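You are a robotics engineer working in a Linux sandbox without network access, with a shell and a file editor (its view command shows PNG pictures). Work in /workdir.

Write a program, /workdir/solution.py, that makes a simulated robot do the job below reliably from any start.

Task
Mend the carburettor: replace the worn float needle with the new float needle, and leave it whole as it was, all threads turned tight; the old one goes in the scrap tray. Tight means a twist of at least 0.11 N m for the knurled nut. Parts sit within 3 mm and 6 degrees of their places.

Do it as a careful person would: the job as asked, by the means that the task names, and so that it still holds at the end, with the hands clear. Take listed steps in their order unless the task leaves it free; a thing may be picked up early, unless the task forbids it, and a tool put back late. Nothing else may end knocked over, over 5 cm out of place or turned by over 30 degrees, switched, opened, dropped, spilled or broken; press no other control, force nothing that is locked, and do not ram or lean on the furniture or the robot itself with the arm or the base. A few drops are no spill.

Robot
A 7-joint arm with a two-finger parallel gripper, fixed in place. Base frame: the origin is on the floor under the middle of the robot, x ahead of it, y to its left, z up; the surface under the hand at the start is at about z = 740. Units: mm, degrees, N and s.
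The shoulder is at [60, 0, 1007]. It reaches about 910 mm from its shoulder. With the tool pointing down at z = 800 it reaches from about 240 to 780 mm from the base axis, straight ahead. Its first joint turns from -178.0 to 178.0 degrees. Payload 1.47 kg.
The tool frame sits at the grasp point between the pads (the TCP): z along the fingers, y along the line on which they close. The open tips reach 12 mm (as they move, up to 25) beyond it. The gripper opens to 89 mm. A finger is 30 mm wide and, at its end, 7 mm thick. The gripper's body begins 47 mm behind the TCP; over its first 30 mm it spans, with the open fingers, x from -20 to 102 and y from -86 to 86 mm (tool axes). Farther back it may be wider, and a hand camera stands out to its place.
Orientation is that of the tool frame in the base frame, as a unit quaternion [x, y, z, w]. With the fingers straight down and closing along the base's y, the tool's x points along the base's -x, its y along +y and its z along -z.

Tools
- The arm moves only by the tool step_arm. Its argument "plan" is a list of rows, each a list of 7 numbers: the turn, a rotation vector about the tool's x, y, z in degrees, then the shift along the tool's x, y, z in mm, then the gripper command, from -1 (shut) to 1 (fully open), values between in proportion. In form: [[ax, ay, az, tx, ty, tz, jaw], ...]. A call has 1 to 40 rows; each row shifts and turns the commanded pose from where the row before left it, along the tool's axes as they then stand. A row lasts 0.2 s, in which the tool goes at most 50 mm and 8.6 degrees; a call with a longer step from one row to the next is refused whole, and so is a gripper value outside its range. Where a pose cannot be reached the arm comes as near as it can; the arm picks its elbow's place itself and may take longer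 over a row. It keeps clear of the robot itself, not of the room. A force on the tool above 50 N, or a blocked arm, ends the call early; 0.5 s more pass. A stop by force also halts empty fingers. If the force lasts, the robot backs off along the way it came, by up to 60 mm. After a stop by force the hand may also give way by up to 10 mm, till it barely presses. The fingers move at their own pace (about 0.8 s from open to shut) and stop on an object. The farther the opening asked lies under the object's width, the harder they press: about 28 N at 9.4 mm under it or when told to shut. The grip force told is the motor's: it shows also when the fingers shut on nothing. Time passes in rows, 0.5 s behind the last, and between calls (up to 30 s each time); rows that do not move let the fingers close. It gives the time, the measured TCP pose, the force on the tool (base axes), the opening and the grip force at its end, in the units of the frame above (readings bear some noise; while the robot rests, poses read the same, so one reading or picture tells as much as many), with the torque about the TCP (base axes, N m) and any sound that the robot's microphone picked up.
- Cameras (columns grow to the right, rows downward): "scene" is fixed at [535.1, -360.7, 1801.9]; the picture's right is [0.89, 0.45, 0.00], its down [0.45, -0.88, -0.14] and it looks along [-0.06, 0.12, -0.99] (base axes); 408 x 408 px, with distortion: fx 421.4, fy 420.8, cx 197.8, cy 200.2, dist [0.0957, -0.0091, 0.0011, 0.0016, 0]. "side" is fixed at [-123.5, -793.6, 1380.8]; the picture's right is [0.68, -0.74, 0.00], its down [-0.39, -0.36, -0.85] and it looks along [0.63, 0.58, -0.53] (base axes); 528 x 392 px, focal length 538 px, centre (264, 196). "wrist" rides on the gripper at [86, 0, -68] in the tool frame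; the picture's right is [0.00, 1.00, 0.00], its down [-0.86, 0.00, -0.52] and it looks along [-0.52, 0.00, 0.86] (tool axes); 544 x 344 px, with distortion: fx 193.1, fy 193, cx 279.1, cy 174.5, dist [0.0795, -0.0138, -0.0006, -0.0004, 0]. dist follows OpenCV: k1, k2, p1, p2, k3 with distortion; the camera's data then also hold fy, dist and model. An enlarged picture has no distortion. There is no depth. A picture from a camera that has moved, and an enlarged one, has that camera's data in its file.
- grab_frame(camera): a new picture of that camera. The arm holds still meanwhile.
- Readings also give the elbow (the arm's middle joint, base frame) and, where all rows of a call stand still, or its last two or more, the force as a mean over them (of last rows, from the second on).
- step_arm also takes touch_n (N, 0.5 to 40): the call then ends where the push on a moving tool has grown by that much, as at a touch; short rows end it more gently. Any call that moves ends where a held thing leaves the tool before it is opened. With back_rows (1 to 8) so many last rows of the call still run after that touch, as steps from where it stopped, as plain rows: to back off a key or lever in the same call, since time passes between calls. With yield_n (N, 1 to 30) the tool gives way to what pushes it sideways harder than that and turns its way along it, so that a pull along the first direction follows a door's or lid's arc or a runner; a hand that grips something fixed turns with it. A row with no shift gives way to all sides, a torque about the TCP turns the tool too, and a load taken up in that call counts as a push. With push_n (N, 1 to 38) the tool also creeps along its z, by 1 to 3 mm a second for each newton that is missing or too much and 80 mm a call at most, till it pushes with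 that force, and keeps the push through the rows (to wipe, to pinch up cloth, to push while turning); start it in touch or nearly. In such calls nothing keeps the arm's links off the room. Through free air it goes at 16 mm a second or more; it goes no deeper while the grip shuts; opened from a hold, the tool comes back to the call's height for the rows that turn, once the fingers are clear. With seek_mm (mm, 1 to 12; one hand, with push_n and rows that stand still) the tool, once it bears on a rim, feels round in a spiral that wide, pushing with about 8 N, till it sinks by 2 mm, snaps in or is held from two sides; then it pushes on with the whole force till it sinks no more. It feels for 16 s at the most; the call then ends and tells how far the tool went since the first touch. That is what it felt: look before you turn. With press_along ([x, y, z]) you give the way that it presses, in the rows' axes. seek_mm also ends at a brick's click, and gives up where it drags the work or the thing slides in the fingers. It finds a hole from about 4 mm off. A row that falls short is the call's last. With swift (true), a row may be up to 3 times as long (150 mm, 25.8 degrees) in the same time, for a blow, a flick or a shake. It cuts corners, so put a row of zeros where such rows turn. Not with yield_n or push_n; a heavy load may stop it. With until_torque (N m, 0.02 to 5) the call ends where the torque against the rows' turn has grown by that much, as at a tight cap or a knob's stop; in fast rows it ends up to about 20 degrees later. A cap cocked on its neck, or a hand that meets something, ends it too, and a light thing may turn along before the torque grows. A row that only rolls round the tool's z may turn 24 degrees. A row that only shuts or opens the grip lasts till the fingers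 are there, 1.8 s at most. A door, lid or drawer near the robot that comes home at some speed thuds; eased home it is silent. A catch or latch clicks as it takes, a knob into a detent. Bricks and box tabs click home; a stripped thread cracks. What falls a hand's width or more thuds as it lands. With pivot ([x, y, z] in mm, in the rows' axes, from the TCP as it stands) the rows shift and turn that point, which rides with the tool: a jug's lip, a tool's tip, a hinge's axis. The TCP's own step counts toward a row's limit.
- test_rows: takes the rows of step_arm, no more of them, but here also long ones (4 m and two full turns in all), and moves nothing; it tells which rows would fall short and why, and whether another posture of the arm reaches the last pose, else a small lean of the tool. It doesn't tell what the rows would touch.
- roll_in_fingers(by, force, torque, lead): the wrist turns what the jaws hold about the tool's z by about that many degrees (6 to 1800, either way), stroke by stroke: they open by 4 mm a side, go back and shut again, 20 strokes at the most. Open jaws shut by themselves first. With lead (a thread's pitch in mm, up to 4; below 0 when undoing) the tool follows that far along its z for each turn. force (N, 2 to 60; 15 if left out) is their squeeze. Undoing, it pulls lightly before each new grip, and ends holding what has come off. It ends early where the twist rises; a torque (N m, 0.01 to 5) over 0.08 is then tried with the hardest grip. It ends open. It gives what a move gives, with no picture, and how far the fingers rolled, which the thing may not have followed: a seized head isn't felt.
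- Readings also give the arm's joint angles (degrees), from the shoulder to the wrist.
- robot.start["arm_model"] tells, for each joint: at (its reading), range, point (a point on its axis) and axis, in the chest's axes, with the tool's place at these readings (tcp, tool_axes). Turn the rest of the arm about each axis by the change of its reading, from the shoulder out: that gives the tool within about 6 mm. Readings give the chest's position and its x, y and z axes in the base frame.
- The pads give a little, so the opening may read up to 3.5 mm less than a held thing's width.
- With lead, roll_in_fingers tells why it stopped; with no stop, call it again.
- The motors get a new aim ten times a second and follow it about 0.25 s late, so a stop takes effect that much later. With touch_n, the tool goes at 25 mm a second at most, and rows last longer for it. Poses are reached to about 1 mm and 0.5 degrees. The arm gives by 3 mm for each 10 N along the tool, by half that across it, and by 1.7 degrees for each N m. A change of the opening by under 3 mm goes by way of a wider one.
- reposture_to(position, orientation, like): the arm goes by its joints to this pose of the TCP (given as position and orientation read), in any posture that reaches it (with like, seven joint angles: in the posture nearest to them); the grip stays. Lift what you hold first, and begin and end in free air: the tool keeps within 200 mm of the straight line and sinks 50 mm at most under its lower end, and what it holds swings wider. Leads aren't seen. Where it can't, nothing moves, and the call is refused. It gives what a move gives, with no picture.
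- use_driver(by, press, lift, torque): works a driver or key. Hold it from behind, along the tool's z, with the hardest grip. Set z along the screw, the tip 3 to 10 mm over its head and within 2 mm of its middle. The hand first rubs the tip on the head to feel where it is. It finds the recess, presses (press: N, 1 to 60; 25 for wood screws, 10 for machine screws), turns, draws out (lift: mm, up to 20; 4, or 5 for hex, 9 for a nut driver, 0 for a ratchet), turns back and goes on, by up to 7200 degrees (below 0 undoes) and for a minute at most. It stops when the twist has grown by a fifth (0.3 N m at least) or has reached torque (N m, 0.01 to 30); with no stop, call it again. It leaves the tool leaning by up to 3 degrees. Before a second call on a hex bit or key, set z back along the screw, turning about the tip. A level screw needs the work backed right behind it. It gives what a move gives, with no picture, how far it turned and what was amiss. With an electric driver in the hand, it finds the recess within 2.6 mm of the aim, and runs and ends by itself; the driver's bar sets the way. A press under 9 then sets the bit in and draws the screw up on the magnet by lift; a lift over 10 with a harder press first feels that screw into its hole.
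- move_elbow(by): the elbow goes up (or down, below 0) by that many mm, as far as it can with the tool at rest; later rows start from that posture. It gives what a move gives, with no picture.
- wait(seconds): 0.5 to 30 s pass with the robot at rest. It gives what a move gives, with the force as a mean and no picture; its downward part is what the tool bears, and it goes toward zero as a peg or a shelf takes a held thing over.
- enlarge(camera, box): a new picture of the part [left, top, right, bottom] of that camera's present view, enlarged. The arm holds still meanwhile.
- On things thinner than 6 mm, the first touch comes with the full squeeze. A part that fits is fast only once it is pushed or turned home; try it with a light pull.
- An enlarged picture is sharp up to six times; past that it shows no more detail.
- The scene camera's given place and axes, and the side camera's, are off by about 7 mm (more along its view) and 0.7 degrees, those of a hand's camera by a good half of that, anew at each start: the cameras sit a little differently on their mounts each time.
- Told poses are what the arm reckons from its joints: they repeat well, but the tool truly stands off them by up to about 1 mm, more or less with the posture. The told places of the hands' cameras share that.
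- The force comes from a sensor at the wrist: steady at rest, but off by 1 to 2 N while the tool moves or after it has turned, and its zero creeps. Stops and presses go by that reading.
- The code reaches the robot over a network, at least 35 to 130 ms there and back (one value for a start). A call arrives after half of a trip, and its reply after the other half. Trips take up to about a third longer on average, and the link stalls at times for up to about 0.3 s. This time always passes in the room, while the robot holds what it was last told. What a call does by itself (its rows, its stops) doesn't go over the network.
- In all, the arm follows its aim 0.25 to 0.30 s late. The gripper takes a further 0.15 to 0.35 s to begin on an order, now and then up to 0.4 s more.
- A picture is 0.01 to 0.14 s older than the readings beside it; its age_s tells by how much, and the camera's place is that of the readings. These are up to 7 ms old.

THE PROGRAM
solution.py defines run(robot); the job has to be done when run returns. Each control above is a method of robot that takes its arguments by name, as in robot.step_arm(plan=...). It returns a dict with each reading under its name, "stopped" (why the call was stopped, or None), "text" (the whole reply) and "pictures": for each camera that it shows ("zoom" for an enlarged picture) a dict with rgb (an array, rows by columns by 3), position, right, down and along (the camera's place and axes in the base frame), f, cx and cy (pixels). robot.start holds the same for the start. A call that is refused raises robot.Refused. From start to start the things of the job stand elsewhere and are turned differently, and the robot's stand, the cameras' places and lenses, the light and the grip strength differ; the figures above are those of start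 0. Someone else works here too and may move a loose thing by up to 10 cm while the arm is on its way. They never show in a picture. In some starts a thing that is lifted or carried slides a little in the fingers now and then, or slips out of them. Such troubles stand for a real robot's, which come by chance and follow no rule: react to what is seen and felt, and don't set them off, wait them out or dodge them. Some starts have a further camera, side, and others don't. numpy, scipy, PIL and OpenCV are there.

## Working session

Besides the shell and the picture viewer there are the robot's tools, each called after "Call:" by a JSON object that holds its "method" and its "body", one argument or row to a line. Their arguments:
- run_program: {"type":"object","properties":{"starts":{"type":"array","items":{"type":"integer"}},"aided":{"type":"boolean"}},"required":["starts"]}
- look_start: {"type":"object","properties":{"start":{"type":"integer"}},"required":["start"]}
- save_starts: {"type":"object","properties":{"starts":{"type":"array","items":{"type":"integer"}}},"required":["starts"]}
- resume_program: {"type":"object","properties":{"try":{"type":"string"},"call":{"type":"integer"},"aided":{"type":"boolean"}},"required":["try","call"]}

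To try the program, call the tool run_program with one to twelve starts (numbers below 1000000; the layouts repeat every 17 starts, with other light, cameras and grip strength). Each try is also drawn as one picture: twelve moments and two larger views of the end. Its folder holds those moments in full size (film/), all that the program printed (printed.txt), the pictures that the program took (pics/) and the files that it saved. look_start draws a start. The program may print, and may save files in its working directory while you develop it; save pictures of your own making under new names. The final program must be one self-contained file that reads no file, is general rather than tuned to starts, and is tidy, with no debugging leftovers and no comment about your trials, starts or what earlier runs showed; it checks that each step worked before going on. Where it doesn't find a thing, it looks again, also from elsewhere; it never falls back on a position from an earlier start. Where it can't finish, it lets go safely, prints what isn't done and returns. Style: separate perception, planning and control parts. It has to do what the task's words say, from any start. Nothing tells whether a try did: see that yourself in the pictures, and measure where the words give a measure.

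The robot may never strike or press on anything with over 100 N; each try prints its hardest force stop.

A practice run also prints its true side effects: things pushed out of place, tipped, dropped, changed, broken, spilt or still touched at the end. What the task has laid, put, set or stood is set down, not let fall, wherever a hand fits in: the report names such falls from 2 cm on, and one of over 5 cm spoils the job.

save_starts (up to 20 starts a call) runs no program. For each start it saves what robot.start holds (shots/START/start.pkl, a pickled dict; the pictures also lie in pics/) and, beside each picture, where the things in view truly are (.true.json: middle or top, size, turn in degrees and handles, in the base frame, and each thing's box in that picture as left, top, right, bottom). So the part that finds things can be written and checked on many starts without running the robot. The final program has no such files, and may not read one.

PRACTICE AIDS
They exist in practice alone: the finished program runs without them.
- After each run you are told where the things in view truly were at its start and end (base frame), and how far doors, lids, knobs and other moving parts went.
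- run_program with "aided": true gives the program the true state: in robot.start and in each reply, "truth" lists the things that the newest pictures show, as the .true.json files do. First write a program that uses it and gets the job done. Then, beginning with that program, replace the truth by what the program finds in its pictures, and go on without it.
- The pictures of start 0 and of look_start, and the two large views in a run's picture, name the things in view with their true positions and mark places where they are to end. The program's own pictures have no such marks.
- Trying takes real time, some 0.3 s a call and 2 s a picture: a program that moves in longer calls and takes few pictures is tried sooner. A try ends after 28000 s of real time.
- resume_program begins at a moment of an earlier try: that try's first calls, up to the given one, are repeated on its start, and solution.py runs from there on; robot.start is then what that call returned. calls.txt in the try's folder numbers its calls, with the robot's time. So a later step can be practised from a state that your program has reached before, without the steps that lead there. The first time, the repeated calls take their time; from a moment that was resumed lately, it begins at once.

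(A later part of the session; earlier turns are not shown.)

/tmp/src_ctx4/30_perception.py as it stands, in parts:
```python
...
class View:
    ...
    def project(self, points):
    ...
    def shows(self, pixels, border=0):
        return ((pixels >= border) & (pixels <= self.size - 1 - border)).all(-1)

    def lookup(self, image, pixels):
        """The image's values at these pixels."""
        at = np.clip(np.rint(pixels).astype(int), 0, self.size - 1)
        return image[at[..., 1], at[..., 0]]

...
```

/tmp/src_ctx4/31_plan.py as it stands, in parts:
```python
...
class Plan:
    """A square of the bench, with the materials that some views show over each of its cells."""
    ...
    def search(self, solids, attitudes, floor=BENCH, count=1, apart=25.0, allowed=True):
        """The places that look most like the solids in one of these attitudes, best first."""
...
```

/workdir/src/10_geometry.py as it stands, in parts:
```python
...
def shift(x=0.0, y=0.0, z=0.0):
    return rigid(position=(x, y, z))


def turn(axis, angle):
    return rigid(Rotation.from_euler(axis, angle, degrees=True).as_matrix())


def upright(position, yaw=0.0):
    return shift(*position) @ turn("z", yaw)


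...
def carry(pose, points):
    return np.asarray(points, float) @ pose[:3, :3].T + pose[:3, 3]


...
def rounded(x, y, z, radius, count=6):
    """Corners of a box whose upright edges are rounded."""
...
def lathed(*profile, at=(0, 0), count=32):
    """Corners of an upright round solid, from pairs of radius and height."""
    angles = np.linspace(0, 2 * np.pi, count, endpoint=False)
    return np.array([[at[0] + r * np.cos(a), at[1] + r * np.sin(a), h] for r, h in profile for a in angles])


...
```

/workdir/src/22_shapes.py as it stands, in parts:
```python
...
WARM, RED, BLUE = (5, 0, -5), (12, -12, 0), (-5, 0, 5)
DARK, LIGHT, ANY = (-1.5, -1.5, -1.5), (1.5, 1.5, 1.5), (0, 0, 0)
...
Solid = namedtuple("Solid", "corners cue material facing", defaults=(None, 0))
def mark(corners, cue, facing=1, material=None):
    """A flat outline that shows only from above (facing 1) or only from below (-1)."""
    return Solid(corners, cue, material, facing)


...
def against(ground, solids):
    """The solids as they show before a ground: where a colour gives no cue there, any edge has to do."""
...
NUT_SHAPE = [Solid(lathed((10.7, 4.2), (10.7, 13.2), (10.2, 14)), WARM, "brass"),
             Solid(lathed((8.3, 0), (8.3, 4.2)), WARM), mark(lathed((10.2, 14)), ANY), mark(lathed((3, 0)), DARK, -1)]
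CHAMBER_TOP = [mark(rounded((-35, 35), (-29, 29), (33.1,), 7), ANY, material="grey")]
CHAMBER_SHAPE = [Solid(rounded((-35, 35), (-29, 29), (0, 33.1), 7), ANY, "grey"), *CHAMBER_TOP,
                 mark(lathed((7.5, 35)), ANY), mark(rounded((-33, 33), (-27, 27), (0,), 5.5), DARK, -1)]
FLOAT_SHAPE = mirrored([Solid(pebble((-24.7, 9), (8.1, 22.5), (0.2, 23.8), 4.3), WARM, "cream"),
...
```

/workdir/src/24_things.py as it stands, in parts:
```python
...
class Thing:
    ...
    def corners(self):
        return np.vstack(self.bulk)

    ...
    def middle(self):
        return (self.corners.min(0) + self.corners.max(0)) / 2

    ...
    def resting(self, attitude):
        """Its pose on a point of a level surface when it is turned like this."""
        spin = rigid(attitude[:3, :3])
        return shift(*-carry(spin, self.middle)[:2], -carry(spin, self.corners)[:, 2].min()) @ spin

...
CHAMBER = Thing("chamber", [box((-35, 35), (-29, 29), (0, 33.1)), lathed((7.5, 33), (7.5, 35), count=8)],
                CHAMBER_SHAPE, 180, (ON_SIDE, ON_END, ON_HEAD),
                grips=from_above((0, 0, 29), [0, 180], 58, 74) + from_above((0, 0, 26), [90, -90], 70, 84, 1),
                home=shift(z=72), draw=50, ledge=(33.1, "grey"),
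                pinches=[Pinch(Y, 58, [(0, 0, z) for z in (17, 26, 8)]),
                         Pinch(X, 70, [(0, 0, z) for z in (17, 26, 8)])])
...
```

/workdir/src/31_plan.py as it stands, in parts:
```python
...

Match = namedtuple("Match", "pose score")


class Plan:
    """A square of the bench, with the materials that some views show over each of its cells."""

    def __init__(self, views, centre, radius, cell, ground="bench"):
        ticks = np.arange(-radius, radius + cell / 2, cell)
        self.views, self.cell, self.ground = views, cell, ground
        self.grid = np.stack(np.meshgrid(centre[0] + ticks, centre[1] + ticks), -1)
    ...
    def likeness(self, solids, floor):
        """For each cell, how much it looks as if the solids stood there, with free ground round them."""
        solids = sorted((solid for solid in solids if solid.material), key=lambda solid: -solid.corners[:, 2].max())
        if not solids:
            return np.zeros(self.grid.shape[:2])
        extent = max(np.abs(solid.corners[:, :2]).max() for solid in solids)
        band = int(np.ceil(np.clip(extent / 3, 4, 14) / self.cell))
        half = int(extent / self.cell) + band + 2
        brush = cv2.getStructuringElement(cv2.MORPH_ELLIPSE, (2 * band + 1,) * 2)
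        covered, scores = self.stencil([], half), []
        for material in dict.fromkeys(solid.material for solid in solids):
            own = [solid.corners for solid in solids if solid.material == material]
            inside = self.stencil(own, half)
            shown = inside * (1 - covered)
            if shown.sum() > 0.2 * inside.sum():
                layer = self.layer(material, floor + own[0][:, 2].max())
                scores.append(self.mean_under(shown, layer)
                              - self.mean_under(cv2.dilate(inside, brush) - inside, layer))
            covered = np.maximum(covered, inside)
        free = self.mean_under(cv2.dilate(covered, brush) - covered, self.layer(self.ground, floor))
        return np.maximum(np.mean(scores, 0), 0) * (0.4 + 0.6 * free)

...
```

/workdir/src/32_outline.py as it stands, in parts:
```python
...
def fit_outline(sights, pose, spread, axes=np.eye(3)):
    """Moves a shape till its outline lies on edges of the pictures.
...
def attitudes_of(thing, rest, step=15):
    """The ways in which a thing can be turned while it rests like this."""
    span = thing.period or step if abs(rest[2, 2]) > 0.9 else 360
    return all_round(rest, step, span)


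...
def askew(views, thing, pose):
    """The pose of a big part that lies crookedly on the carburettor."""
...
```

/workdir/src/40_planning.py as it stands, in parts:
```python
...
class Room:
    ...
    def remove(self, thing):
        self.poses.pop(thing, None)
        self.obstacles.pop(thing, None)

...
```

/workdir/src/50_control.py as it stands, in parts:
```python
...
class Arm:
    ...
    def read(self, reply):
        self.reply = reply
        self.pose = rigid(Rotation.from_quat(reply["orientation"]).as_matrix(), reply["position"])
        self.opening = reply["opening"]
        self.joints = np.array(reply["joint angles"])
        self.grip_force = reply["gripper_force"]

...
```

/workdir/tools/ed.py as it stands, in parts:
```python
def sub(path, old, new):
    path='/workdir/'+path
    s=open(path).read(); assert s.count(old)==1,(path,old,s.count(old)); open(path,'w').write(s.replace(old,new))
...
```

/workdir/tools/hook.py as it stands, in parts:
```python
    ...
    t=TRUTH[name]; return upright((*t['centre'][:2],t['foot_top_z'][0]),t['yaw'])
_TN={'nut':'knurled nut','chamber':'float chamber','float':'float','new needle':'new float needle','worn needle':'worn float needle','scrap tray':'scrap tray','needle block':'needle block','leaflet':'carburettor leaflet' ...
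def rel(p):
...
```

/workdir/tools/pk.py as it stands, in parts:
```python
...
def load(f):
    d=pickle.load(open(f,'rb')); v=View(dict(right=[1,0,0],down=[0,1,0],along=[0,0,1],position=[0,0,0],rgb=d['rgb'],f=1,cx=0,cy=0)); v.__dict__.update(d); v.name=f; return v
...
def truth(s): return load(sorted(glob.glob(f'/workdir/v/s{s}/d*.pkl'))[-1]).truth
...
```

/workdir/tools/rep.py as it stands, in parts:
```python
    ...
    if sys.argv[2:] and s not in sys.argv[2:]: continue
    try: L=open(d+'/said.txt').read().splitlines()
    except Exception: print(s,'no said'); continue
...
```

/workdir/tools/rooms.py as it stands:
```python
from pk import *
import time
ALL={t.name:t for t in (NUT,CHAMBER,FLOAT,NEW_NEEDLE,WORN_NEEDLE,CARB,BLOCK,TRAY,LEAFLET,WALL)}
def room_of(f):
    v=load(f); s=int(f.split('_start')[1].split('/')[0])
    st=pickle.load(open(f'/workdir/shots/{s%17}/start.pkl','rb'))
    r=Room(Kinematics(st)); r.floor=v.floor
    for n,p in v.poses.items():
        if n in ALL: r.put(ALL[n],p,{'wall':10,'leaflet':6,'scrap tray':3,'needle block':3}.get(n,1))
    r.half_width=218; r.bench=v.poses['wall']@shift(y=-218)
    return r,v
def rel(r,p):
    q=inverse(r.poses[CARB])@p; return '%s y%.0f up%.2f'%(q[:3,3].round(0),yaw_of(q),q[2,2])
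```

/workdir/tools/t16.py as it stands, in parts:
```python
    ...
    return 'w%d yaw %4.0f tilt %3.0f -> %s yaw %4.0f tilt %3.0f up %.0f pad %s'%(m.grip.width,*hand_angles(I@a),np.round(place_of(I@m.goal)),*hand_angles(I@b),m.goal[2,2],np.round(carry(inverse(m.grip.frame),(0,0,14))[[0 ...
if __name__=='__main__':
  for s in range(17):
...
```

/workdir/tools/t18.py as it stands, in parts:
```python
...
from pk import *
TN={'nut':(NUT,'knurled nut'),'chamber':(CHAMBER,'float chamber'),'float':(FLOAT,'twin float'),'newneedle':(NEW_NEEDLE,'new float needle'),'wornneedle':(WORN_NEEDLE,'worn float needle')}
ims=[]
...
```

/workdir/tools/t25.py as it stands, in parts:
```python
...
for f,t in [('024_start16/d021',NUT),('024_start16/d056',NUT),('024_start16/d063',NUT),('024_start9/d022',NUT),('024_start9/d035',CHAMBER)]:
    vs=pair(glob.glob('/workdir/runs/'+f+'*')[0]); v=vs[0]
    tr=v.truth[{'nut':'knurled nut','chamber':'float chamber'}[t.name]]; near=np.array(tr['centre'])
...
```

```bash
cd /workdir && cat src/40_planning.py src/44_moves.py
```

```text
# ======================================================================================================
# Planning
# ======================================================================================================

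TOUCHING = 0.8      # how far a planned pose may reach into a surface that is found by touch


class Kinematics:
    """The arm's postures with the elbow up."""

    def __init__(self, start):
        model = start["arm_model"]
        chest = rigid(np.array(start["chest axes"]).T, start["chest position"])
        self.readings = np.array(model["at"])
        self.limits = np.array(model["range"])
        self.points = carry(chest, model["point"])
        self.axes = np.array(model["axis"]) @ chest[:3, :3].T
        self.axes /= np.linalg.norm(self.axes, axis=1, keepdims=True)
        self.tool = rigid(Rotation.from_quat(start["orientation"]).as_matrix(), start["position"])

    def forward(self, joints):
        """The tool's pose, and a point on each joint's axis and its direction."""
        turns = Rotation.from_rotvec(self.axes * (joints - self.readings)[:, None], degrees=True).as_matrix()
        rotation, offset, points, axes = np.eye(3), np.zeros(3), [], []
        for point, axis, step in zip(self.points, self.axes, turns):
            points.append(rotation @ point + offset)
            axes.append(rotation @ axis)
            rotation = rotation @ step
            offset = points[-1] - rotation @ point
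        return rigid(rotation, offset) @ self.tool, np.array(points), np.array(axes)

    def posture(self, pose, margin=15.0):
        """Joint angles that reach the pose with a margin to their ends, or None."""
        azimuth = bearing(carry(pose, (0, 0, -200)) - SHOULDER)
        joints = np.array([azimuth, 10, 0, 90, 0, 80, wrap(azimuth - hand_angles(pose)[0])])
        free = [0, 1, 3, 4, 5, 6]
        for _ in range(30):
            tool, points, axes = self.forward(joints)
            twist = Rotation.from_matrix(pose[:3, :3] @ tool[:3, :3].T).as_rotvec()
            error = np.r_[pose[:3, 3] - tool[:3, 3], 200 * twist]
            if np.linalg.norm(error) < 1:
                joints[6] = wrap(joints[6])
                room = np.minimum(joints - self.limits[:, 0], self.limits[:, 1] - joints)
                usable = min(room.min(), joints[3] - 12, joints[5] - 2) > margin
                return joints if usable else None
            jacobian = np.c_[np.cross(axes, tool[:3, 3] - points), 200 * axes][free].T
            step = np.linalg.solve(jacobian.T @ jacobian + 100 * np.eye(6), jacobian.T @ error)
            joints[free] += np.degrees(step) * min(1.0, 0.4 / np.abs(step).max())
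        return None


@lru_cache(maxsize=None)
def hand_cloud(opening):
    """Points on the hand (tool frame), and the room that each is to keep round itself."""
    half, tip = opening / 2, tip_reach(opening)
    pieces = []
    for side in (-1, 1):
        end = rounded((-16, 16), (tip - 16, tip), (side * half, side * (half + 7)), 2.7)[:, [0, 2, 1]]
        pieces += [(end, 0.0), (skin(box((-14, 14), (side * half, side * (half + 7)), (tip - 12, tip)), 4), 0.0),
                   (skin(box((-16, 16), (side * half, side * (half + 7)), (tip - 45, tip - 8)), 7), 0.6),
                   (skin(box((-8, 8), (side * (half + 7), side * (half + 14)), (tip - 45, tip - 11)), 7), 0.6),
                   (skin(box((-15, 15), (side * half, side * (half + 41)), (-80, tip - 45)), 11), 2.0)]
    pieces += [(skin(box((-25, 30), (-52, 52), (-140, -55)), 14), 4.0),
               (skin(box((-57, -25), (-17, 17), (-125, -80)), 12), 4.0),
               (skin(box((77, 105), (-17, 17), (-105, -63)), 12), 4.0),
               (skin(box((30, 90), (-10, 10), (-160, -95)), 20), 4.0),
               (skin(box((-40, 40), (-40, 40), (-290, -140)), 27), 10.0)]
    return (np.vstack([points for points, _ in pieces]),
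            np.concatenate([np.full(len(points), margin) for points, margin in pieces]))


def underside(pose, opening):
    """The height of the hand's lowest point."""
    cloud, margins = hand_cloud(round(opening))
    return float((cloud @ pose[2, :3] + pose[2, 3] - margins).min())


class Obstacle:
    """A convex solid, grown by a margin for what is unsure about its place; finger tips may touch its top."""

    def __init__(self, corners, margin):
        faces = np.unique(ConvexHull(corners).equations.round(4), axis=0)
        self.normals = faces[:, :3]
        self.offsets = faces[:, 3:] - np.where(faces[:, 2:3] > 0.99, -TOUCHING, margin)

    def heights(self, points):
        return self.normals @ np.atleast_2d(points).T + self.offsets

    def hides(self, eye, points):
        """Whether the line from the eye to each point passes through the solid."""
        near, far = self.heights(eye), self.heights(points)
        crossing = near / np.where(near == far, 1e-9, near - far)
        enter = np.where(near > 0, np.where(far > 0, 2.0, crossing), 0.0).max(0)
        leave = np.where((near <= 0) & (far > 0), crossing, 1.0).min(0)
        return enter < leave


def is_over(thing, pose, point, inset=0.0):
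    """Whether the point lies over the upright thing."""
    offset = carry(inverse(pose), point) - thing.middle
    return bool((np.abs(offset[:2]) < np.ptp(thing.corners, axis=0)[:2] / 2 - inset).all())


class Room:
    """What stands on and round the bench, and where that leaves room for the hand."""

    def __init__(self, kinematics):
        self.kinematics = kinematics
        self.poses, self.obstacles = {}, {}
        self.floor = BENCH
        self.bench, self.half_width = UPRIGHT, np.inf

    def put(self, thing, pose, margin=1.0):
        self.poses[thing] = pose
        self.obstacles[thing] = [Obstacle(carry(pose, corners), margin) for corners in thing.bulk]

    def remove(self, thing):
        self.poses.pop(thing, None)
        self.obstacles.pop(thing, None)

    def home(self, thing):
        return self.poses[CARB] @ thing.home

    def at_home(self, thing, pose, within=8.0):
        return distance(pose, self.home(thing)) < within

    def seated(self, thing, pose):
        """The part's exact place on the carburettor, if a pose that was seen is close to it; else that pose."""
        seats = (seat for seat in thing.twins(self.home(thing), 360) if self.at_home(thing, pose, 2.5)
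                 and (angle_between(seat, pose) < 4.5 if thing.period else is_upright(pose)))
        return next(seats, pose)

    def is_fitted(self, thing):
        """Whether the part was last seen sitting properly on the carburettor."""
        return thing in self.poses and self.at_home(thing, self.poses[thing], 1e-6)

    def ground(self, thing, pose):
        """The height and the material of what a part at rest lies on."""
        middle, bottom = carry(pose, thing.middle), carry(pose, thing.corners)[:, 2].min()
        for _, height, material in sorted(self.ledges(thing, middle), key=lambda ledge: -ledge[1]):
            if bottom > height - 3:
                return height, material
        return self.floor, "bench"

    def ledges(self, thing, point=None):
        """The tops on which a part can lie, as poses, heights and materials; only those under a point, if given."""
        return [(pose, pose[2, 3] + other.ledge[0], other.ledge[1]) for other, pose in self.poses.items()
                if other.ledge and other is not thing and is_upright(pose)
                and (point is None or is_over(other, pose, point))]

    def solids(self, ignore):
        return [solid for thing, solids in self.obstacles.items() if thing not in ignore for solid in solids]

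    def distances(self, points, ignore=()):
        flat, nearest = np.reshape(points, (-1, 3)), 500.0
        for solid in self.solids(ignore):
            nearest = np.minimum(nearest, solid.heights(flat).max(0))
        return np.broadcast_to(nearest, len(flat)).reshape(np.shape(points)[:-1])

    def gap_to(self, thing, points):
        return self.distances(points, [other for other in self.poses if other is not thing])

    def in_sight(self, eye, points, ignore=()):
        flat = np.reshape(points, (-1, 3))
        hidden = np.zeros(len(flat), bool)
        for solid in self.solids(ignore):
            hidden |= solid.hides(eye, flat)
        return ~hidden.reshape(np.shape(points)[:-1])

    def on_bench(self, points, inset):
        """Whether the points lie over the stretch of the bench where the work is."""
        return (np.abs(carry(inverse(self.bench), points)[..., :2]) < (480, self.half_width - inset)).all(-1)

    def over_bench(self, pose, opening):
        return underside(pose, opening) > self.floor - TOUCHING

    def clearance(self, pose, opening, ignore=(), caution=1.0):
        """The least room left round the hand, beyond `caution` times the room that it is to keep."""
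        if not self.over_bench(pose, opening):
            return -np.inf
        cloud, margins = hand_cloud(round(opening))
        return float((self.distances(carry(pose, cloud), ignore) - caution * margins).min())

    def allows(self, pose, opening, ignore=(), caution=1.0):
        return self.clearance(pose, opening, ignore, caution) >= 0 and self.kinematics.posture(pose) is not None


# ---- Moves of a part ---------------------------------------------------------------------------------

Move = namedtuple("Move", "source grip goal")
Shove = namedtuple("Shove", "start way goal")
APPROACH = 30.0
NEARLY_SHUT = 4.0
TILTS = (0, 10, -10, 20, -20, 30, -30, 35, -35, 40, -40, 45, 50, 55, 60)
PAD_POINTS = ((0, 15), (-7, 10), (7, 10), (0, 7), (-11, 6), (11, 6), (-5, 3.6), (5, 3.6), (-10, 3.6), (10, 3.6),
              (-13, 3.6), (13, 3.6))


def sides_of(room, thing, pose):
    """The poses that a part may be taken for: a round one that stands free can be gripped from any side."""
    return [pose] if thing.period or abs(pose[2, 2]) < 0.9 or room.at_home(thing, pose) else thing.twins(pose)


def fitting_grips(room, thing, pose, yaw):
    """The grips that serve on the carburettor, each with the pose that it is meant for."""
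    def effort(pair):
        source, grip = pair
        return grip.rank, abs(wrap(yaw_of(source @ grip.frame) - yaw))

    return sorted(product(sides_of(room, thing, pose), thing.grips), key=effort) if is_upright(pose) else []


def loose_grips(room, thing, pose, yaw):
    """All other ways to hold the part, the firm ones with an upright hand first."""
    for spare, tilt, pinch in product((12, 6), TILTS, thing.pinches):
        sides = sides_of(room, thing, pose)
        lines = [(side, sign * side[:3, :3] @ pinch.axis) for side in sides for sign in (1, -1)[:1 + (len(sides) == 1)]]
        hands = [(side, hand_pose((0, 0, 0), bearing(line) + 90) @ turn("x", -np.degrees(np.arcsin(line[2]))))
                 for side, line in lines if abs(line[2]) < 0.5]
        hands.sort(key=lambda pair: abs(wrap(yaw_of(pair[1]) - yaw)))
        for (x, depth), point, (side, hand) in product(PAD_POINTS, pinch.points, hands):
            hand = shift(*carry(side, point)) @ hand @ turn("y", tilt) @ shift(-x, 0, depth - tip_reach(pinch.width))
            yield side, Grip(inverse(side) @ hand, pinch.width, min(pinch.width + spare, FULL_OPENING - 3))


def is_level(room, hand, grip, slope=0.25):
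    """Whether the fingers close along a fairly level line over the bench, at a tilt that the hand can take."""
    return abs(hand[2, 1]) < slope and -42 < hand_angles(hand)[1] < 95 and room.over_bench(hand, grip.width)


def choose_move(room, thing, grips, goals, useful=lambda goal: True):
    """The first grip with which the part can be taken up and put at one of the goals, or None."""
    def roomy(hand, grip):
        stages = ((0, grip.gap), (0, grip.width), (APPROACH / 2, grip.gap), (APPROACH, grip.gap))
        return (all(room.clearance(hand @ shift(z=-back), opening, [thing], caution) >= 0 for back, opening in stages)
                and room.kinematics.posture(hand) is not None)

    @lru_cache(maxsize=None)
    def serves(index):
        return useful(goals[index])

    grips = [(source, grip) for source, grip in grips if goals and is_level(room, goals[0] @ grip.frame, grip)
             and is_level(room, source @ grip.frame, grip, 0.5)]
    for caution in (2.5, 1.0):
        hopeless = set()
        for source, grip in grips:
            key = (grip.gap, *grip.frame.round(1).flat)
            if key not in hopeless and len(hopeless) < 40 and roomy(source @ grip.frame, grip):
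                turns = [abs(wrap(yaw_of(goal @ grip.frame) - yaw_of(source @ grip.frame))) // 45 for goal in goals]
                for index in np.argsort(turns, kind="stable"):
                    if roomy(goals[index] @ grip.frame, grip) and serves(index):
                        return Move(source, grip, goals[index])
                hopeless.add(key)
    return None


def strokes(thing, pose, heading, overlap):
    """Poses of the nearly shut hand just behind a part, from which its tips can shove it toward a heading."""
    frame = upright(carry(pose, thing.middle), heading)
    part = carry(inverse(frame) @ pose, thing.corners)
    rear = part[part[:, 0] < part[:, 0].min() + 2, 1].mean()
    for tilt, yaw in product((0, -15, 20, 45), (90, -90, 0, 180)):
        hand = hand_pose((0, 0, 0), yaw, tilt)
        cloud = carry(hand, hand_cloud(NEARLY_SHUT)[0])
        heights = cloud[:, 2] - cloud[:, 2].min()
        tips, front = cloud[heights < 3, 1], cloud[heights < np.ptp(part[:, 2]), 0].max()
        least, most = max(rear, 0) + overlap - tips.max(), min(rear, 0) - overlap - tips.min()
        for aside in ((least + most) / 2, least, most) if least <= most else ():
            yield frame @ shift(part[:, 0].min() - front - 4, aside, part[:, 2].min() - cloud[:, 2].min()) @ hand


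def choose_shove(room, thing, pose, useful):
    """A way to shove a part out of a tight corner, or None."""
    corners = carry(pose, thing.corners)
    spare = min(room.distances(corners, [thing]).min(), 1.0) - 1.5
    turns = sorted(range(0, 360, 15), key=lambda angle: angle % 90 > 0)
    for overlap, turned, length in product((4, -0.5), turns, (35, 65, 95)):
        heading = bearing(pose[:3, 1]) + turned
        way = carry(turn("z", heading), (length, 0, 0))
        slides = [shift(*share * way) for share in np.linspace(0, 1, length // 8)]
        path = np.array([carry(slide, corners) for slide in slides])
        if room.distances(path, [thing]).min() < spare or not room.on_bench(path[-1], 15).all():
            continue
        starts = (start for start in strokes(thing, pose, heading, overlap)
                  if all(room.allows(shift(z=rise) @ start, NEARLY_SHUT) for rise in (0, APPROACH / 2, APPROACH))
                  and all(room.allows(slide @ start, NEARLY_SHUT, [thing]) for slide in slides))
        for start in islice(starts, 1):
            if useful(slides[-1] @ pose):
                return Shove(start, way, slides[-1] @ pose)
    return None


def free_places(room, thing, rest, count=8):
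    """Poses for a part on the open bench, well within reach and close to the carburettor."""
    carb = room.poses[CARB]
    points = carry(at_height(carb, room.floor), box(range(-300, 301, 15), range(-195, 196, 15), [0]))
    spare = room.distances(points + (0, 0, 3), [thing]) - thing.radius
    reach = np.linalg.norm(points[:, :2] - SHOULDER[:2], axis=1)
    usable = room.on_bench(points, 45 + thing.radius) & (spare > 32) & (reach > 320)
    usable &= room.gap_to(CARB, points) > 55 + thing.radius / 2
    cost = np.linalg.norm(points - carry(carb, (-30, -70, 0)), axis=1) + 0.3 * np.abs(reach - 450)
    chosen = points[usable][np.argsort(cost[usable])][:3 * count:3]
    return [shift(*point) @ attitude for point in chosen for attitude in all_round(rest, 30)]


def nearest_rests(thing, pose):
    return sorted(thing.rests, key=lambda rest: -rest[2, :3] @ pose[2, :3])


def next_move(room, thing, pose, yaw, goals=(), fitting=False):
    """A move to one of the goals (to the open bench, if none is given), or else one that leads toward that."""
    def best(pose, places, any_grip=True, **options):
        grips = chain(fitting_grips(room, thing, pose, yaw), loose_grips(room, thing, pose, yaw) if any_grip else ())
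        return choose_move(room, thing, grips, places, **options)

    def righting(pose):
        """Lists of places at which the part is nearer to upright."""
        for rest in thing.rests:
            if rest[2, 2] > pose[2, 2] + 0.4:
                yield from (free_places(room, thing, lean) for lean in thing.leanings(rest))
        if thing is NEW_NEEDLE and not is_upright(pose) and room.is_fitted(CHAMBER):
            yield thing.twins(room.home(CHAMBER) @ shift(-24, 0, 33.1))

    def onward(pose):
        direct = best(pose, goals or free_places(room, thing, UPRIGHT), not fitting)
        return direct or next(filter(None, (best(pose, places) for places in righting(pose))), None)

    in_the_open = free_places(room, thing, nearest_rests(thing, pose)[0], 3)
    move = (onward(pose) or best(pose, in_the_open, useful=onward)
            or choose_shove(room, thing, pose, lambda goal: best(goal, in_the_open)))
    if not move:
        raise Trouble(f"the hand cannot get at the {thing.name}")
    return move
```

```bash
cd /workdir && cat > tools/t26.py <<'E'
# attitude benchmark: per-rest colour match and outline fit for every recognise call near the true part
from rooms import *
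import re,sys
from multiprocessing import Pool
TN={'nut':'knurled nut','chamber':'float chamber','float':'twin float','new needle':'new float needle','worn needle':'worn float needle'}
def pair(f):
    n=int(re.search(r'/d(\d+)',f).group(1)); g=glob.glob(f[:f.index('/d')]+'/d%03d_inspect*'%(n+1)); return [load(f)]+[load(x) for x in g]
def one(job):
    run,name,d=job; t=ALL[name]; vs=pair(glob.glob(run+'/'+d+'*')[0]); v=vs[-1]; tr=v.truth.get(TN[name])
    if not tr or tr['at']<vs[0].call or 'centre' not in tr: return
    near=np.array(tr['centre'])
    if not all(w.shows(w.project(near),40) for w in vs): return
    r,_=room_of(glob.glob(run+'/'+d+'*')[0]); r.remove(t)
    h=np.ptp(t.corners,axis=0).min()/2 if tr['tilt']>45 and tr['tilt']<135 else t.middle[2]
    floor,ground=r.ground(t,shift(*near-t.middle+(0,0,t.middle[2]-h)))
    plan=Plan(vs,near,15+2*t.radius,t.radius/22,ground); shape=against(ground,t.shape); out=[]
    for rest in t.rests:
        m=plan.search(shape,attitudes_of(t,rest),floor)[0]; s=2+t.radius/15
        fit=fit_outline([(w,shape) for w in vs],m.pose,(s,s,.2,0,0,10))
        out.append((round(np.degrees(np.arccos(np.clip(rest[2,2],-1,1)))),m.score,fit.support,np.linalg.norm(carry(fit.pose,t.middle)-near)))
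    return run[-11:],d,name,ground,tr['tilt'],out
if __name__=='__main__':
    jobs=[]
    for run in sorted(sum((glob.glob('/workdir/runs/'+a) for a in sys.argv[2:]),[])):
        for l in open(run+'/said.txt'):
            m=re.search(r'recognise (nut|chamber|float|new needle|worn needle) .* (d\d+)$',l)
            if m and re.search(sys.argv[1],m.group(1)): jobs.append((run,m.group(1),m.group(2)))
    with Pool(2) as p: res=[r for r in p.map(one,jobs) if r]
    pickle.dump(res,open('/tmp/att.pkl','wb'))
    from collections import defaultdict
    G=defaultdict(list)
    for run,d,name,ground,tilt,out in res:
        good=[o for o in out if abs(o[0]-tilt)<30 and o[3]<3.5]; bad=[o for o in out if o not in good]
        if not good: print('NO GOOD',run,d,name,ground,tilt,np.round(out,2).tolist()); continue
        g=max(good,key=lambda o:o[2]); row=[g[1],g[2]]
        for w in (0,.3,1): row.append(g[2]+w*g[1]-max(o[2]+w*o[1] for o in bad))
        G[name,ground,round(tilt/90)*90].append(row)
        if row[3]<0.03: print('close',run,d,name,ground,tilt,np.round(out,2).tolist())
    for k,rows in sorted(G.items()): a=np.array(rows); print(k,len(a),'min match/fit, margins w0 w.3 w1',a.min(0),'mean',a.mean(0))
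E
grep -o "'float':'float'" tools/hook.py; sed -i "s/'float':'float'/'float':'twin float'/" tools/hook.py; time python3 tools/t26.py . '02[234]_*'
```

```text
'float':'float'
NO GOOD /022_start3 d088 chamber grey 0 [[0.0, 0.0, 0.31, 160.99], [90.0, 0.0, 0.32, 160.96], [90.0, 0.0, 0.35, 158.82], [180.0, 0.0, 0.31, 157.69]]
NO GOOD /022_start3 d118 chamber grey 0 [[0.0, 0.0, 0.09, 158.68], [90.0, 0.0, 0.0, 159.09], [90.0, 0.0, 0.0, 159.43], [180.0, 0.0, 0.08, 159.26]]
NO GOOD /022_start3 d138 chamber grey 0 [[0.0, 0.0, 0.36, 164.37], [90.0, 0.0, 0.41, 155.59], [90.0, 0.0, 0.45, 156.55], [180.0, 0.0, 0.35, 162.24]]
close 024_start16 d056 nut bench 90 [[0.0, 0.53, 0.5, 4.87], [90.0, 0.45, 0.51, 1.61], [180.0, 0.51, 0.31, 4.95]]
close 024_start16 d061 nut bench 90 [[0.0, 0.62, 0.46, 5.91], [90.0, 0.43, 0.43, 2.75], [180.0, 0.62, 0.27, 6.25]]
close 024_start16 d069 nut bench 90 [[0.0, 0.58, 0.45, 5.89], [90.0, 0.41, 0.44, 1.87], [180.0, 0.59, 0.27, 6.02]]
close 024_start16 d075 nut bench 90 [[0.0, 0.57, 0.46, 5.78], [90.0, 0.4, 0.47, 1.79], [180.0, 0.58, 0.28, 5.86]]
('chamber', 'bench', 0) 40 min match/fit, margins w0 w.3 w1 [0.58 0.53 0.22 0.23 0.23] mean [0.67 0.58 0.25 0.25 0.25]
('chamber', 'bench', 180) 5 min match/fit, margins w0 w.3 w1 [0.66 0.68 0.04 0.04 0.04] mean [0.66 0.68 0.04 0.04 0.04]
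('float', 'bench', 0) 36 min match/fit, margins w0 w.3 w1 [0.59 0.57 0.21 0.25 0.35] mean [0.62 0.59 0.25 0.3  0.41]
('new needle', 'bench', 0) 47 min match/fit, margins w0 w.3 w1 [0.56 0.4  0.15 0.27 0.53] mean [0.67 0.49 0.31 0.45 0.79]
('new needle', 'bench', 90) 27 min match/fit, margins w0 w.3 w1 [0.3  0.41 0.12 0.16 0.26] mean [0.61 0.53 0.28 0.37 0.58]
('nut', 'bench', 0) 38 min match/fit, margins w0 w.3 w1 [0.64 0.65 0.18 0.23 0.22] mean [0.68 0.68 0.23 0.3  0.33]
('nut', 'bench', 90) 9 min match/fit, margins w0 w.3 w1 [ 0.4   0.43 -0.03 -0.09 -0.22] mean [ 0.43  0.58  0.11  0.06 -0.05]
('worn needle', 'brass', 0) 17 min match/fit, margins w0 w.3 w1 [0.44 0.75 0.28 0.3  0.33] mean [0.53 0.78 0.38 0.44 0.56]
real	2m0.987s
user	3m54.891s
sys	0m4.051s
```

```bash
cd /workdir && cat tools/ed.py && cat src/10_geometry.py | sed -n 1,117p | grep -n "^def \|^class " && python3 - <<'E'
import sys; sys.path.insert(0,'tools')
from ed import *
sub('31_plan','''Match = namedtuple("Match", "pose score")

''','''Match = namedtuple("Match", "pose score")


def brim_height(corners):
    """The height of a solid's outline as it is seen from far above."""
    seen = (corners[:, :2] - corners[:, :2].mean(0)) * (1 + 1e-4 * corners[:, 2:])
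    return corners[cv2.convexHull(seen.astype(np.float32), returnPoints=False)[:, 0], 2].mean()

''')
sub('31_plan','floor + own[0][:, 2].max())','floor + brim_height(own[0]))')
E
git diff --stat 2>/dev/null | tail -1
```

```text
def sub(path, old, new):
    path='/workdir/'+path
    s=open(path).read(); assert s.count(old)==1,(path,old,s.count(old)); open(path,'w').write(s.replace(old,new))
def cut(path, start, end, new):
    path='/workdir/'+path
    s=open(path).read(); a=s.index(start); b=s.index(end,a) if end else len(s); open(path,'w').write(s[:a]+new+s[b:])
5:def wrap(angle, period=360.0):
9:def rigid(rotation=np.eye(3), position=(0, 0, 0)):
16:def shift(x=0.0, y=0.0, z=0.0):
20:def turn(axis, angle):
24:def upright(position, yaw=0.0):
28:def inverse(pose):
32:def carry(pose, points):
36:def place_of(pose):
40:def bearing(vector):
44:def yaw_of(pose):
48:def is_upright(pose):
52:def angle_between(one, other):
56:def distance(one, other):
60:def between(one, other, share):
67:def hand_pose(position, yaw, tilt=0.0):
72:def hand_angles(pose):
78:def box(x, y, z):
83:def rounded(x, y, z, radius, count=6):
94:def lathed(*profile, at=(0, 0), count=32):
100:def skin(corners, spacing):
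108:def pebble(x, y, z, radius):Traceback (most recent call last):
  File "<stdin>", line 3, in <module>
  File "/workdir/tools/ed.py", line 3, in sub
    s=open(path).read(); assert s.count(old)==1,(path,old,s.count(old)); open(path,'w').write(s.replace(old,new))
      ~~~~^^^^^^
FileNotFoundError: [Errno 2] No such file or directory: '/workdir/31_plan'
```

```bash
cd /workdir && cp -r src /tmp/src_ctx5 && python3 - <<'E'
import sys; sys.path.insert(0,'tools')
from ed import *
sub('src/31_plan.py','''Match = namedtuple("Match", "pose score")

''','''Match = namedtuple("Match", "pose score")


def brim_height(corners):
    """The height of a solid's outline as it is seen from far above."""
    seen = (corners[:, :2] - corners[:, :2].mean(0)) * (1 + 1e-4 * corners[:, 2:])
    return corners[cv2.convexHull(seen.astype(np.float32), returnPoints=False)[:, 0], 2].mean()

''')
sub('src/31_plan.py','floor + own[0][:, 2].max())','floor + brim_height(own[0]))')
sub('src/22_shapes.py','Solid(lathed((8.3, 0), (8.3, 4.2)), WARM), mark','Solid(lathed((8.3, 0), (8.3, 4.2)), WARM, "brass"),\n             mark')
sub('src/22_shapes.py','''mark(lathed((7.5, 35)), ANY), mark(rounded((-33, 33), (-27, 27), (0,), 5.5), DARK, -1)]''','''mark(lathed((7.5, 35)), ANY), mark(rounded((-33, 33), (-27, 27), (0,), 5.5), DARK, -1),
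                 mark(lathed((3.2, 31)), DARK, -1)]''')
sub('tools/t26.py','''        m=plan.search(shape,attitudes_of(t,rest),floor)[0]; s=2+t.radius/15
        fit=fit_outline([(w,shape) for w in vs],m.pose,(s,s,.2,0,0,10))
        out.append(''','''      m0=plan.search(shape,attitudes_of(t,rest),floor)[0]; s=2+t.radius/15
      for m in [m0]+(plan.search(shape,[turn('z',180)@t.resting(m0.pose)],floor) if abs(rest[2,2])<.9 else []):
        fit=fit_outline([(w,shape) for w in vs],m.pose,(s,s,.2,0,0,10))
        out.append(''')
E
time python3 tools/t26.py . '02[234]_*' | grep -v "NO GOOD /022_start3"
```

```text
('chamber', 'bench', 0) 40 min match/fit, margins w0 w.3 w1 [0.58 0.53 0.25 0.25 0.26] mean [0.67 0.58 0.27 0.27 0.28]
('chamber', 'bench', 180) 5 min match/fit, margins w0 w.3 w1 [0.66 0.71 0.06 0.06 0.07] mean [0.66 0.71 0.06 0.07 0.07]
('float', 'bench', 0) 36 min match/fit, margins w0 w.3 w1 [0.6  0.57 0.21 0.25 0.33] mean [0.64 0.59 0.25 0.3  0.41]
('new needle', 'bench', 0) 47 min match/fit, margins w0 w.3 w1 [0.56 0.4  0.15 0.26 0.53] mean [0.67 0.49 0.3  0.45 0.78]
('new needle', 'bench', 90) 27 min match/fit, margins w0 w.3 w1 [0.26 0.41 0.11 0.16 0.24] mean [0.66 0.53 0.28 0.38 0.63]
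('nut', 'bench', 0) 38 min match/fit, margins w0 w.3 w1 [0.65 0.65 0.18 0.24 0.25] mean [0.69 0.68 0.21 0.28 0.33]
('nut', 'bench', 90) 9 min match/fit, margins w0 w.3 w1 [0.58 0.65 0.15 0.18 0.19] mean [0.61 0.68 0.21 0.22 0.23]
('worn needle', 'brass', 0) 17 min match/fit, margins w0 w.3 w1 [0.44 0.75 0.29 0.3  0.32] mean [0.53 0.78 0.39 0.44 0.57]
real	2m22.859s
user	4m38.212s
sys	0m4.122s
```

```bash
cd /workdir && cat > /tmp/t.py <<'E'
import sys; sys.path.insert(0,'/workdir/tools')
from t26 import *
def share(views,pose,z=33.1):
    x, y = np.meshgrid(np.arange(-30.0, 31), np.arange(-24.0, 25))
    points, shares = carry(pose, np.dstack([x, y, np.full(x.shape, z)])), []
    for view in views:
        colours = view.lookup(cv2.blur(view.logs, (3, 3)), view.project(points))
        slopes = np.linalg.norm(np.dstack(np.gradient(colours, axis=(0, 1))), axis=2)
        shares.append((slopes[np.hypot(x, y) > 13] > 0.06).mean())
    return np.round(shares,2)
res=pickle.load(open('/tmp/att.pkl','rb'))
for run,d,name,ground,tilt,out in res:
    if name=='chamber' and ground=='bench':
        vs=pair(glob.glob('/workdir/runs/'+run+'/'+d+'*')[0]); tr=vs[-1].truth['float chamber']
        p=upright((*tr['centre'][:2],740),tr['yaw']+(90 if 0 else 0))
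        print(run[-7:],tilt,share(vs,p),end=' | ')
E
python3 /tmp/t.py
```

```text
_start0 0 [0.01 0.  ] | _start0 0 [0. 0.] | _start1 0 [0. 0.] | _start1 0 [0. 0.] | _start3 0 [0.01 0.  ] | _start3 0 [0. 0.] | _start4 0 [0.   0.01] | _start4 0 [0. 0.] | _start6 0 [0. 0.] | _start6 0 [0. 0.] | start10 0 [0.02 0.01] | start10 0 [0.01 0.02] | start11 0 [0.01 0.  ] | start11 0 [0.01 0.02] | start12 0 [0.01 0.  ] | start12 0 [0.   0.01] | start12 0 [0. 0.] | start12 0 [0. 0.] | start14 0 [0. 0.] | start14 0 [0. 0.] | start15 0 [0. 0.] | start15 0 [0. 0.] | start16 0 [0. 0.] | _start7 0 [0.01 0.  ] | _start7 0 [0.01 0.  ] | _start8 0 [0.   0.01] | _start8 0 [0. 0.] | _start9 0 [0. 0.] | _start1 0 [0. 0.] | _start1 0 [0. 0.] | start13 0 [0.01 0.  ] | start13 0 [0.01 0.01] | start13 0 [0.01 0.  ] | start13 0 [0.   0.01] | start16 0 [0. 0.] | start16 0 [0.01 0.  ] | _start2 0 [0.03 0.  ] | _start2 0 [0.02 0.01] | _start3 0 [0. 0.] | _start3 0 [0.   0.01] | _start9 180 [0.45 0.48] | _start9 180 [0.44 0.49] | _start9 180 [0.45 0.49] | _start9 180 [0.43 0.49] | _start9 180 [0.43 0.48] | 
```

```bash
cd /workdir && cat > /tmp/t2.py <<'E'
import sys; sys.path.insert(0,'/workdir/tools')
exec(open('/tmp/t.py').read().split("res=pickle")[0])
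hi=[];lo=[]
for run in sorted(glob.glob('/workdir/runs/02[234]_*')):
    for l in open(run+'/said.txt'):
        m=re.search(r'confirm (chamber|float|worn needle) ([\d.]+).* (d\d+)$',l)
        if m and float(m.group(2))>.45 and '022_start3' not in run:
            vs=pair(glob.glob(run+'/'+m.group(3)+'*')[0]); p=vs[0].poses['carburettor']@CHAMBER.home
            (lo if m.group(1)=='chamber' else hi).append(share(vs,p).mean())
print(np.sort(lo)[-8:],np.sort(hi)[:8])
for f in ('088','116','118'):
    vs=pair(glob.glob('/workdir/runs/022_start3/d'+f+'*')[0]); r=askew(vs,CHAMBER,vs[0].poses['carburettor']@CHAMBER.home); print(share(vs,r.pose))
E
python3 /tmp/t2.py
```

```text
[0.01 0.01 0.01 0.01 0.01 0.01 0.01 0.02] [0.51 0.51 0.52 0.52 0.53 0.53 0.54 0.54]
[0. 0.]
[0. 0.]
[0. 0.]
```

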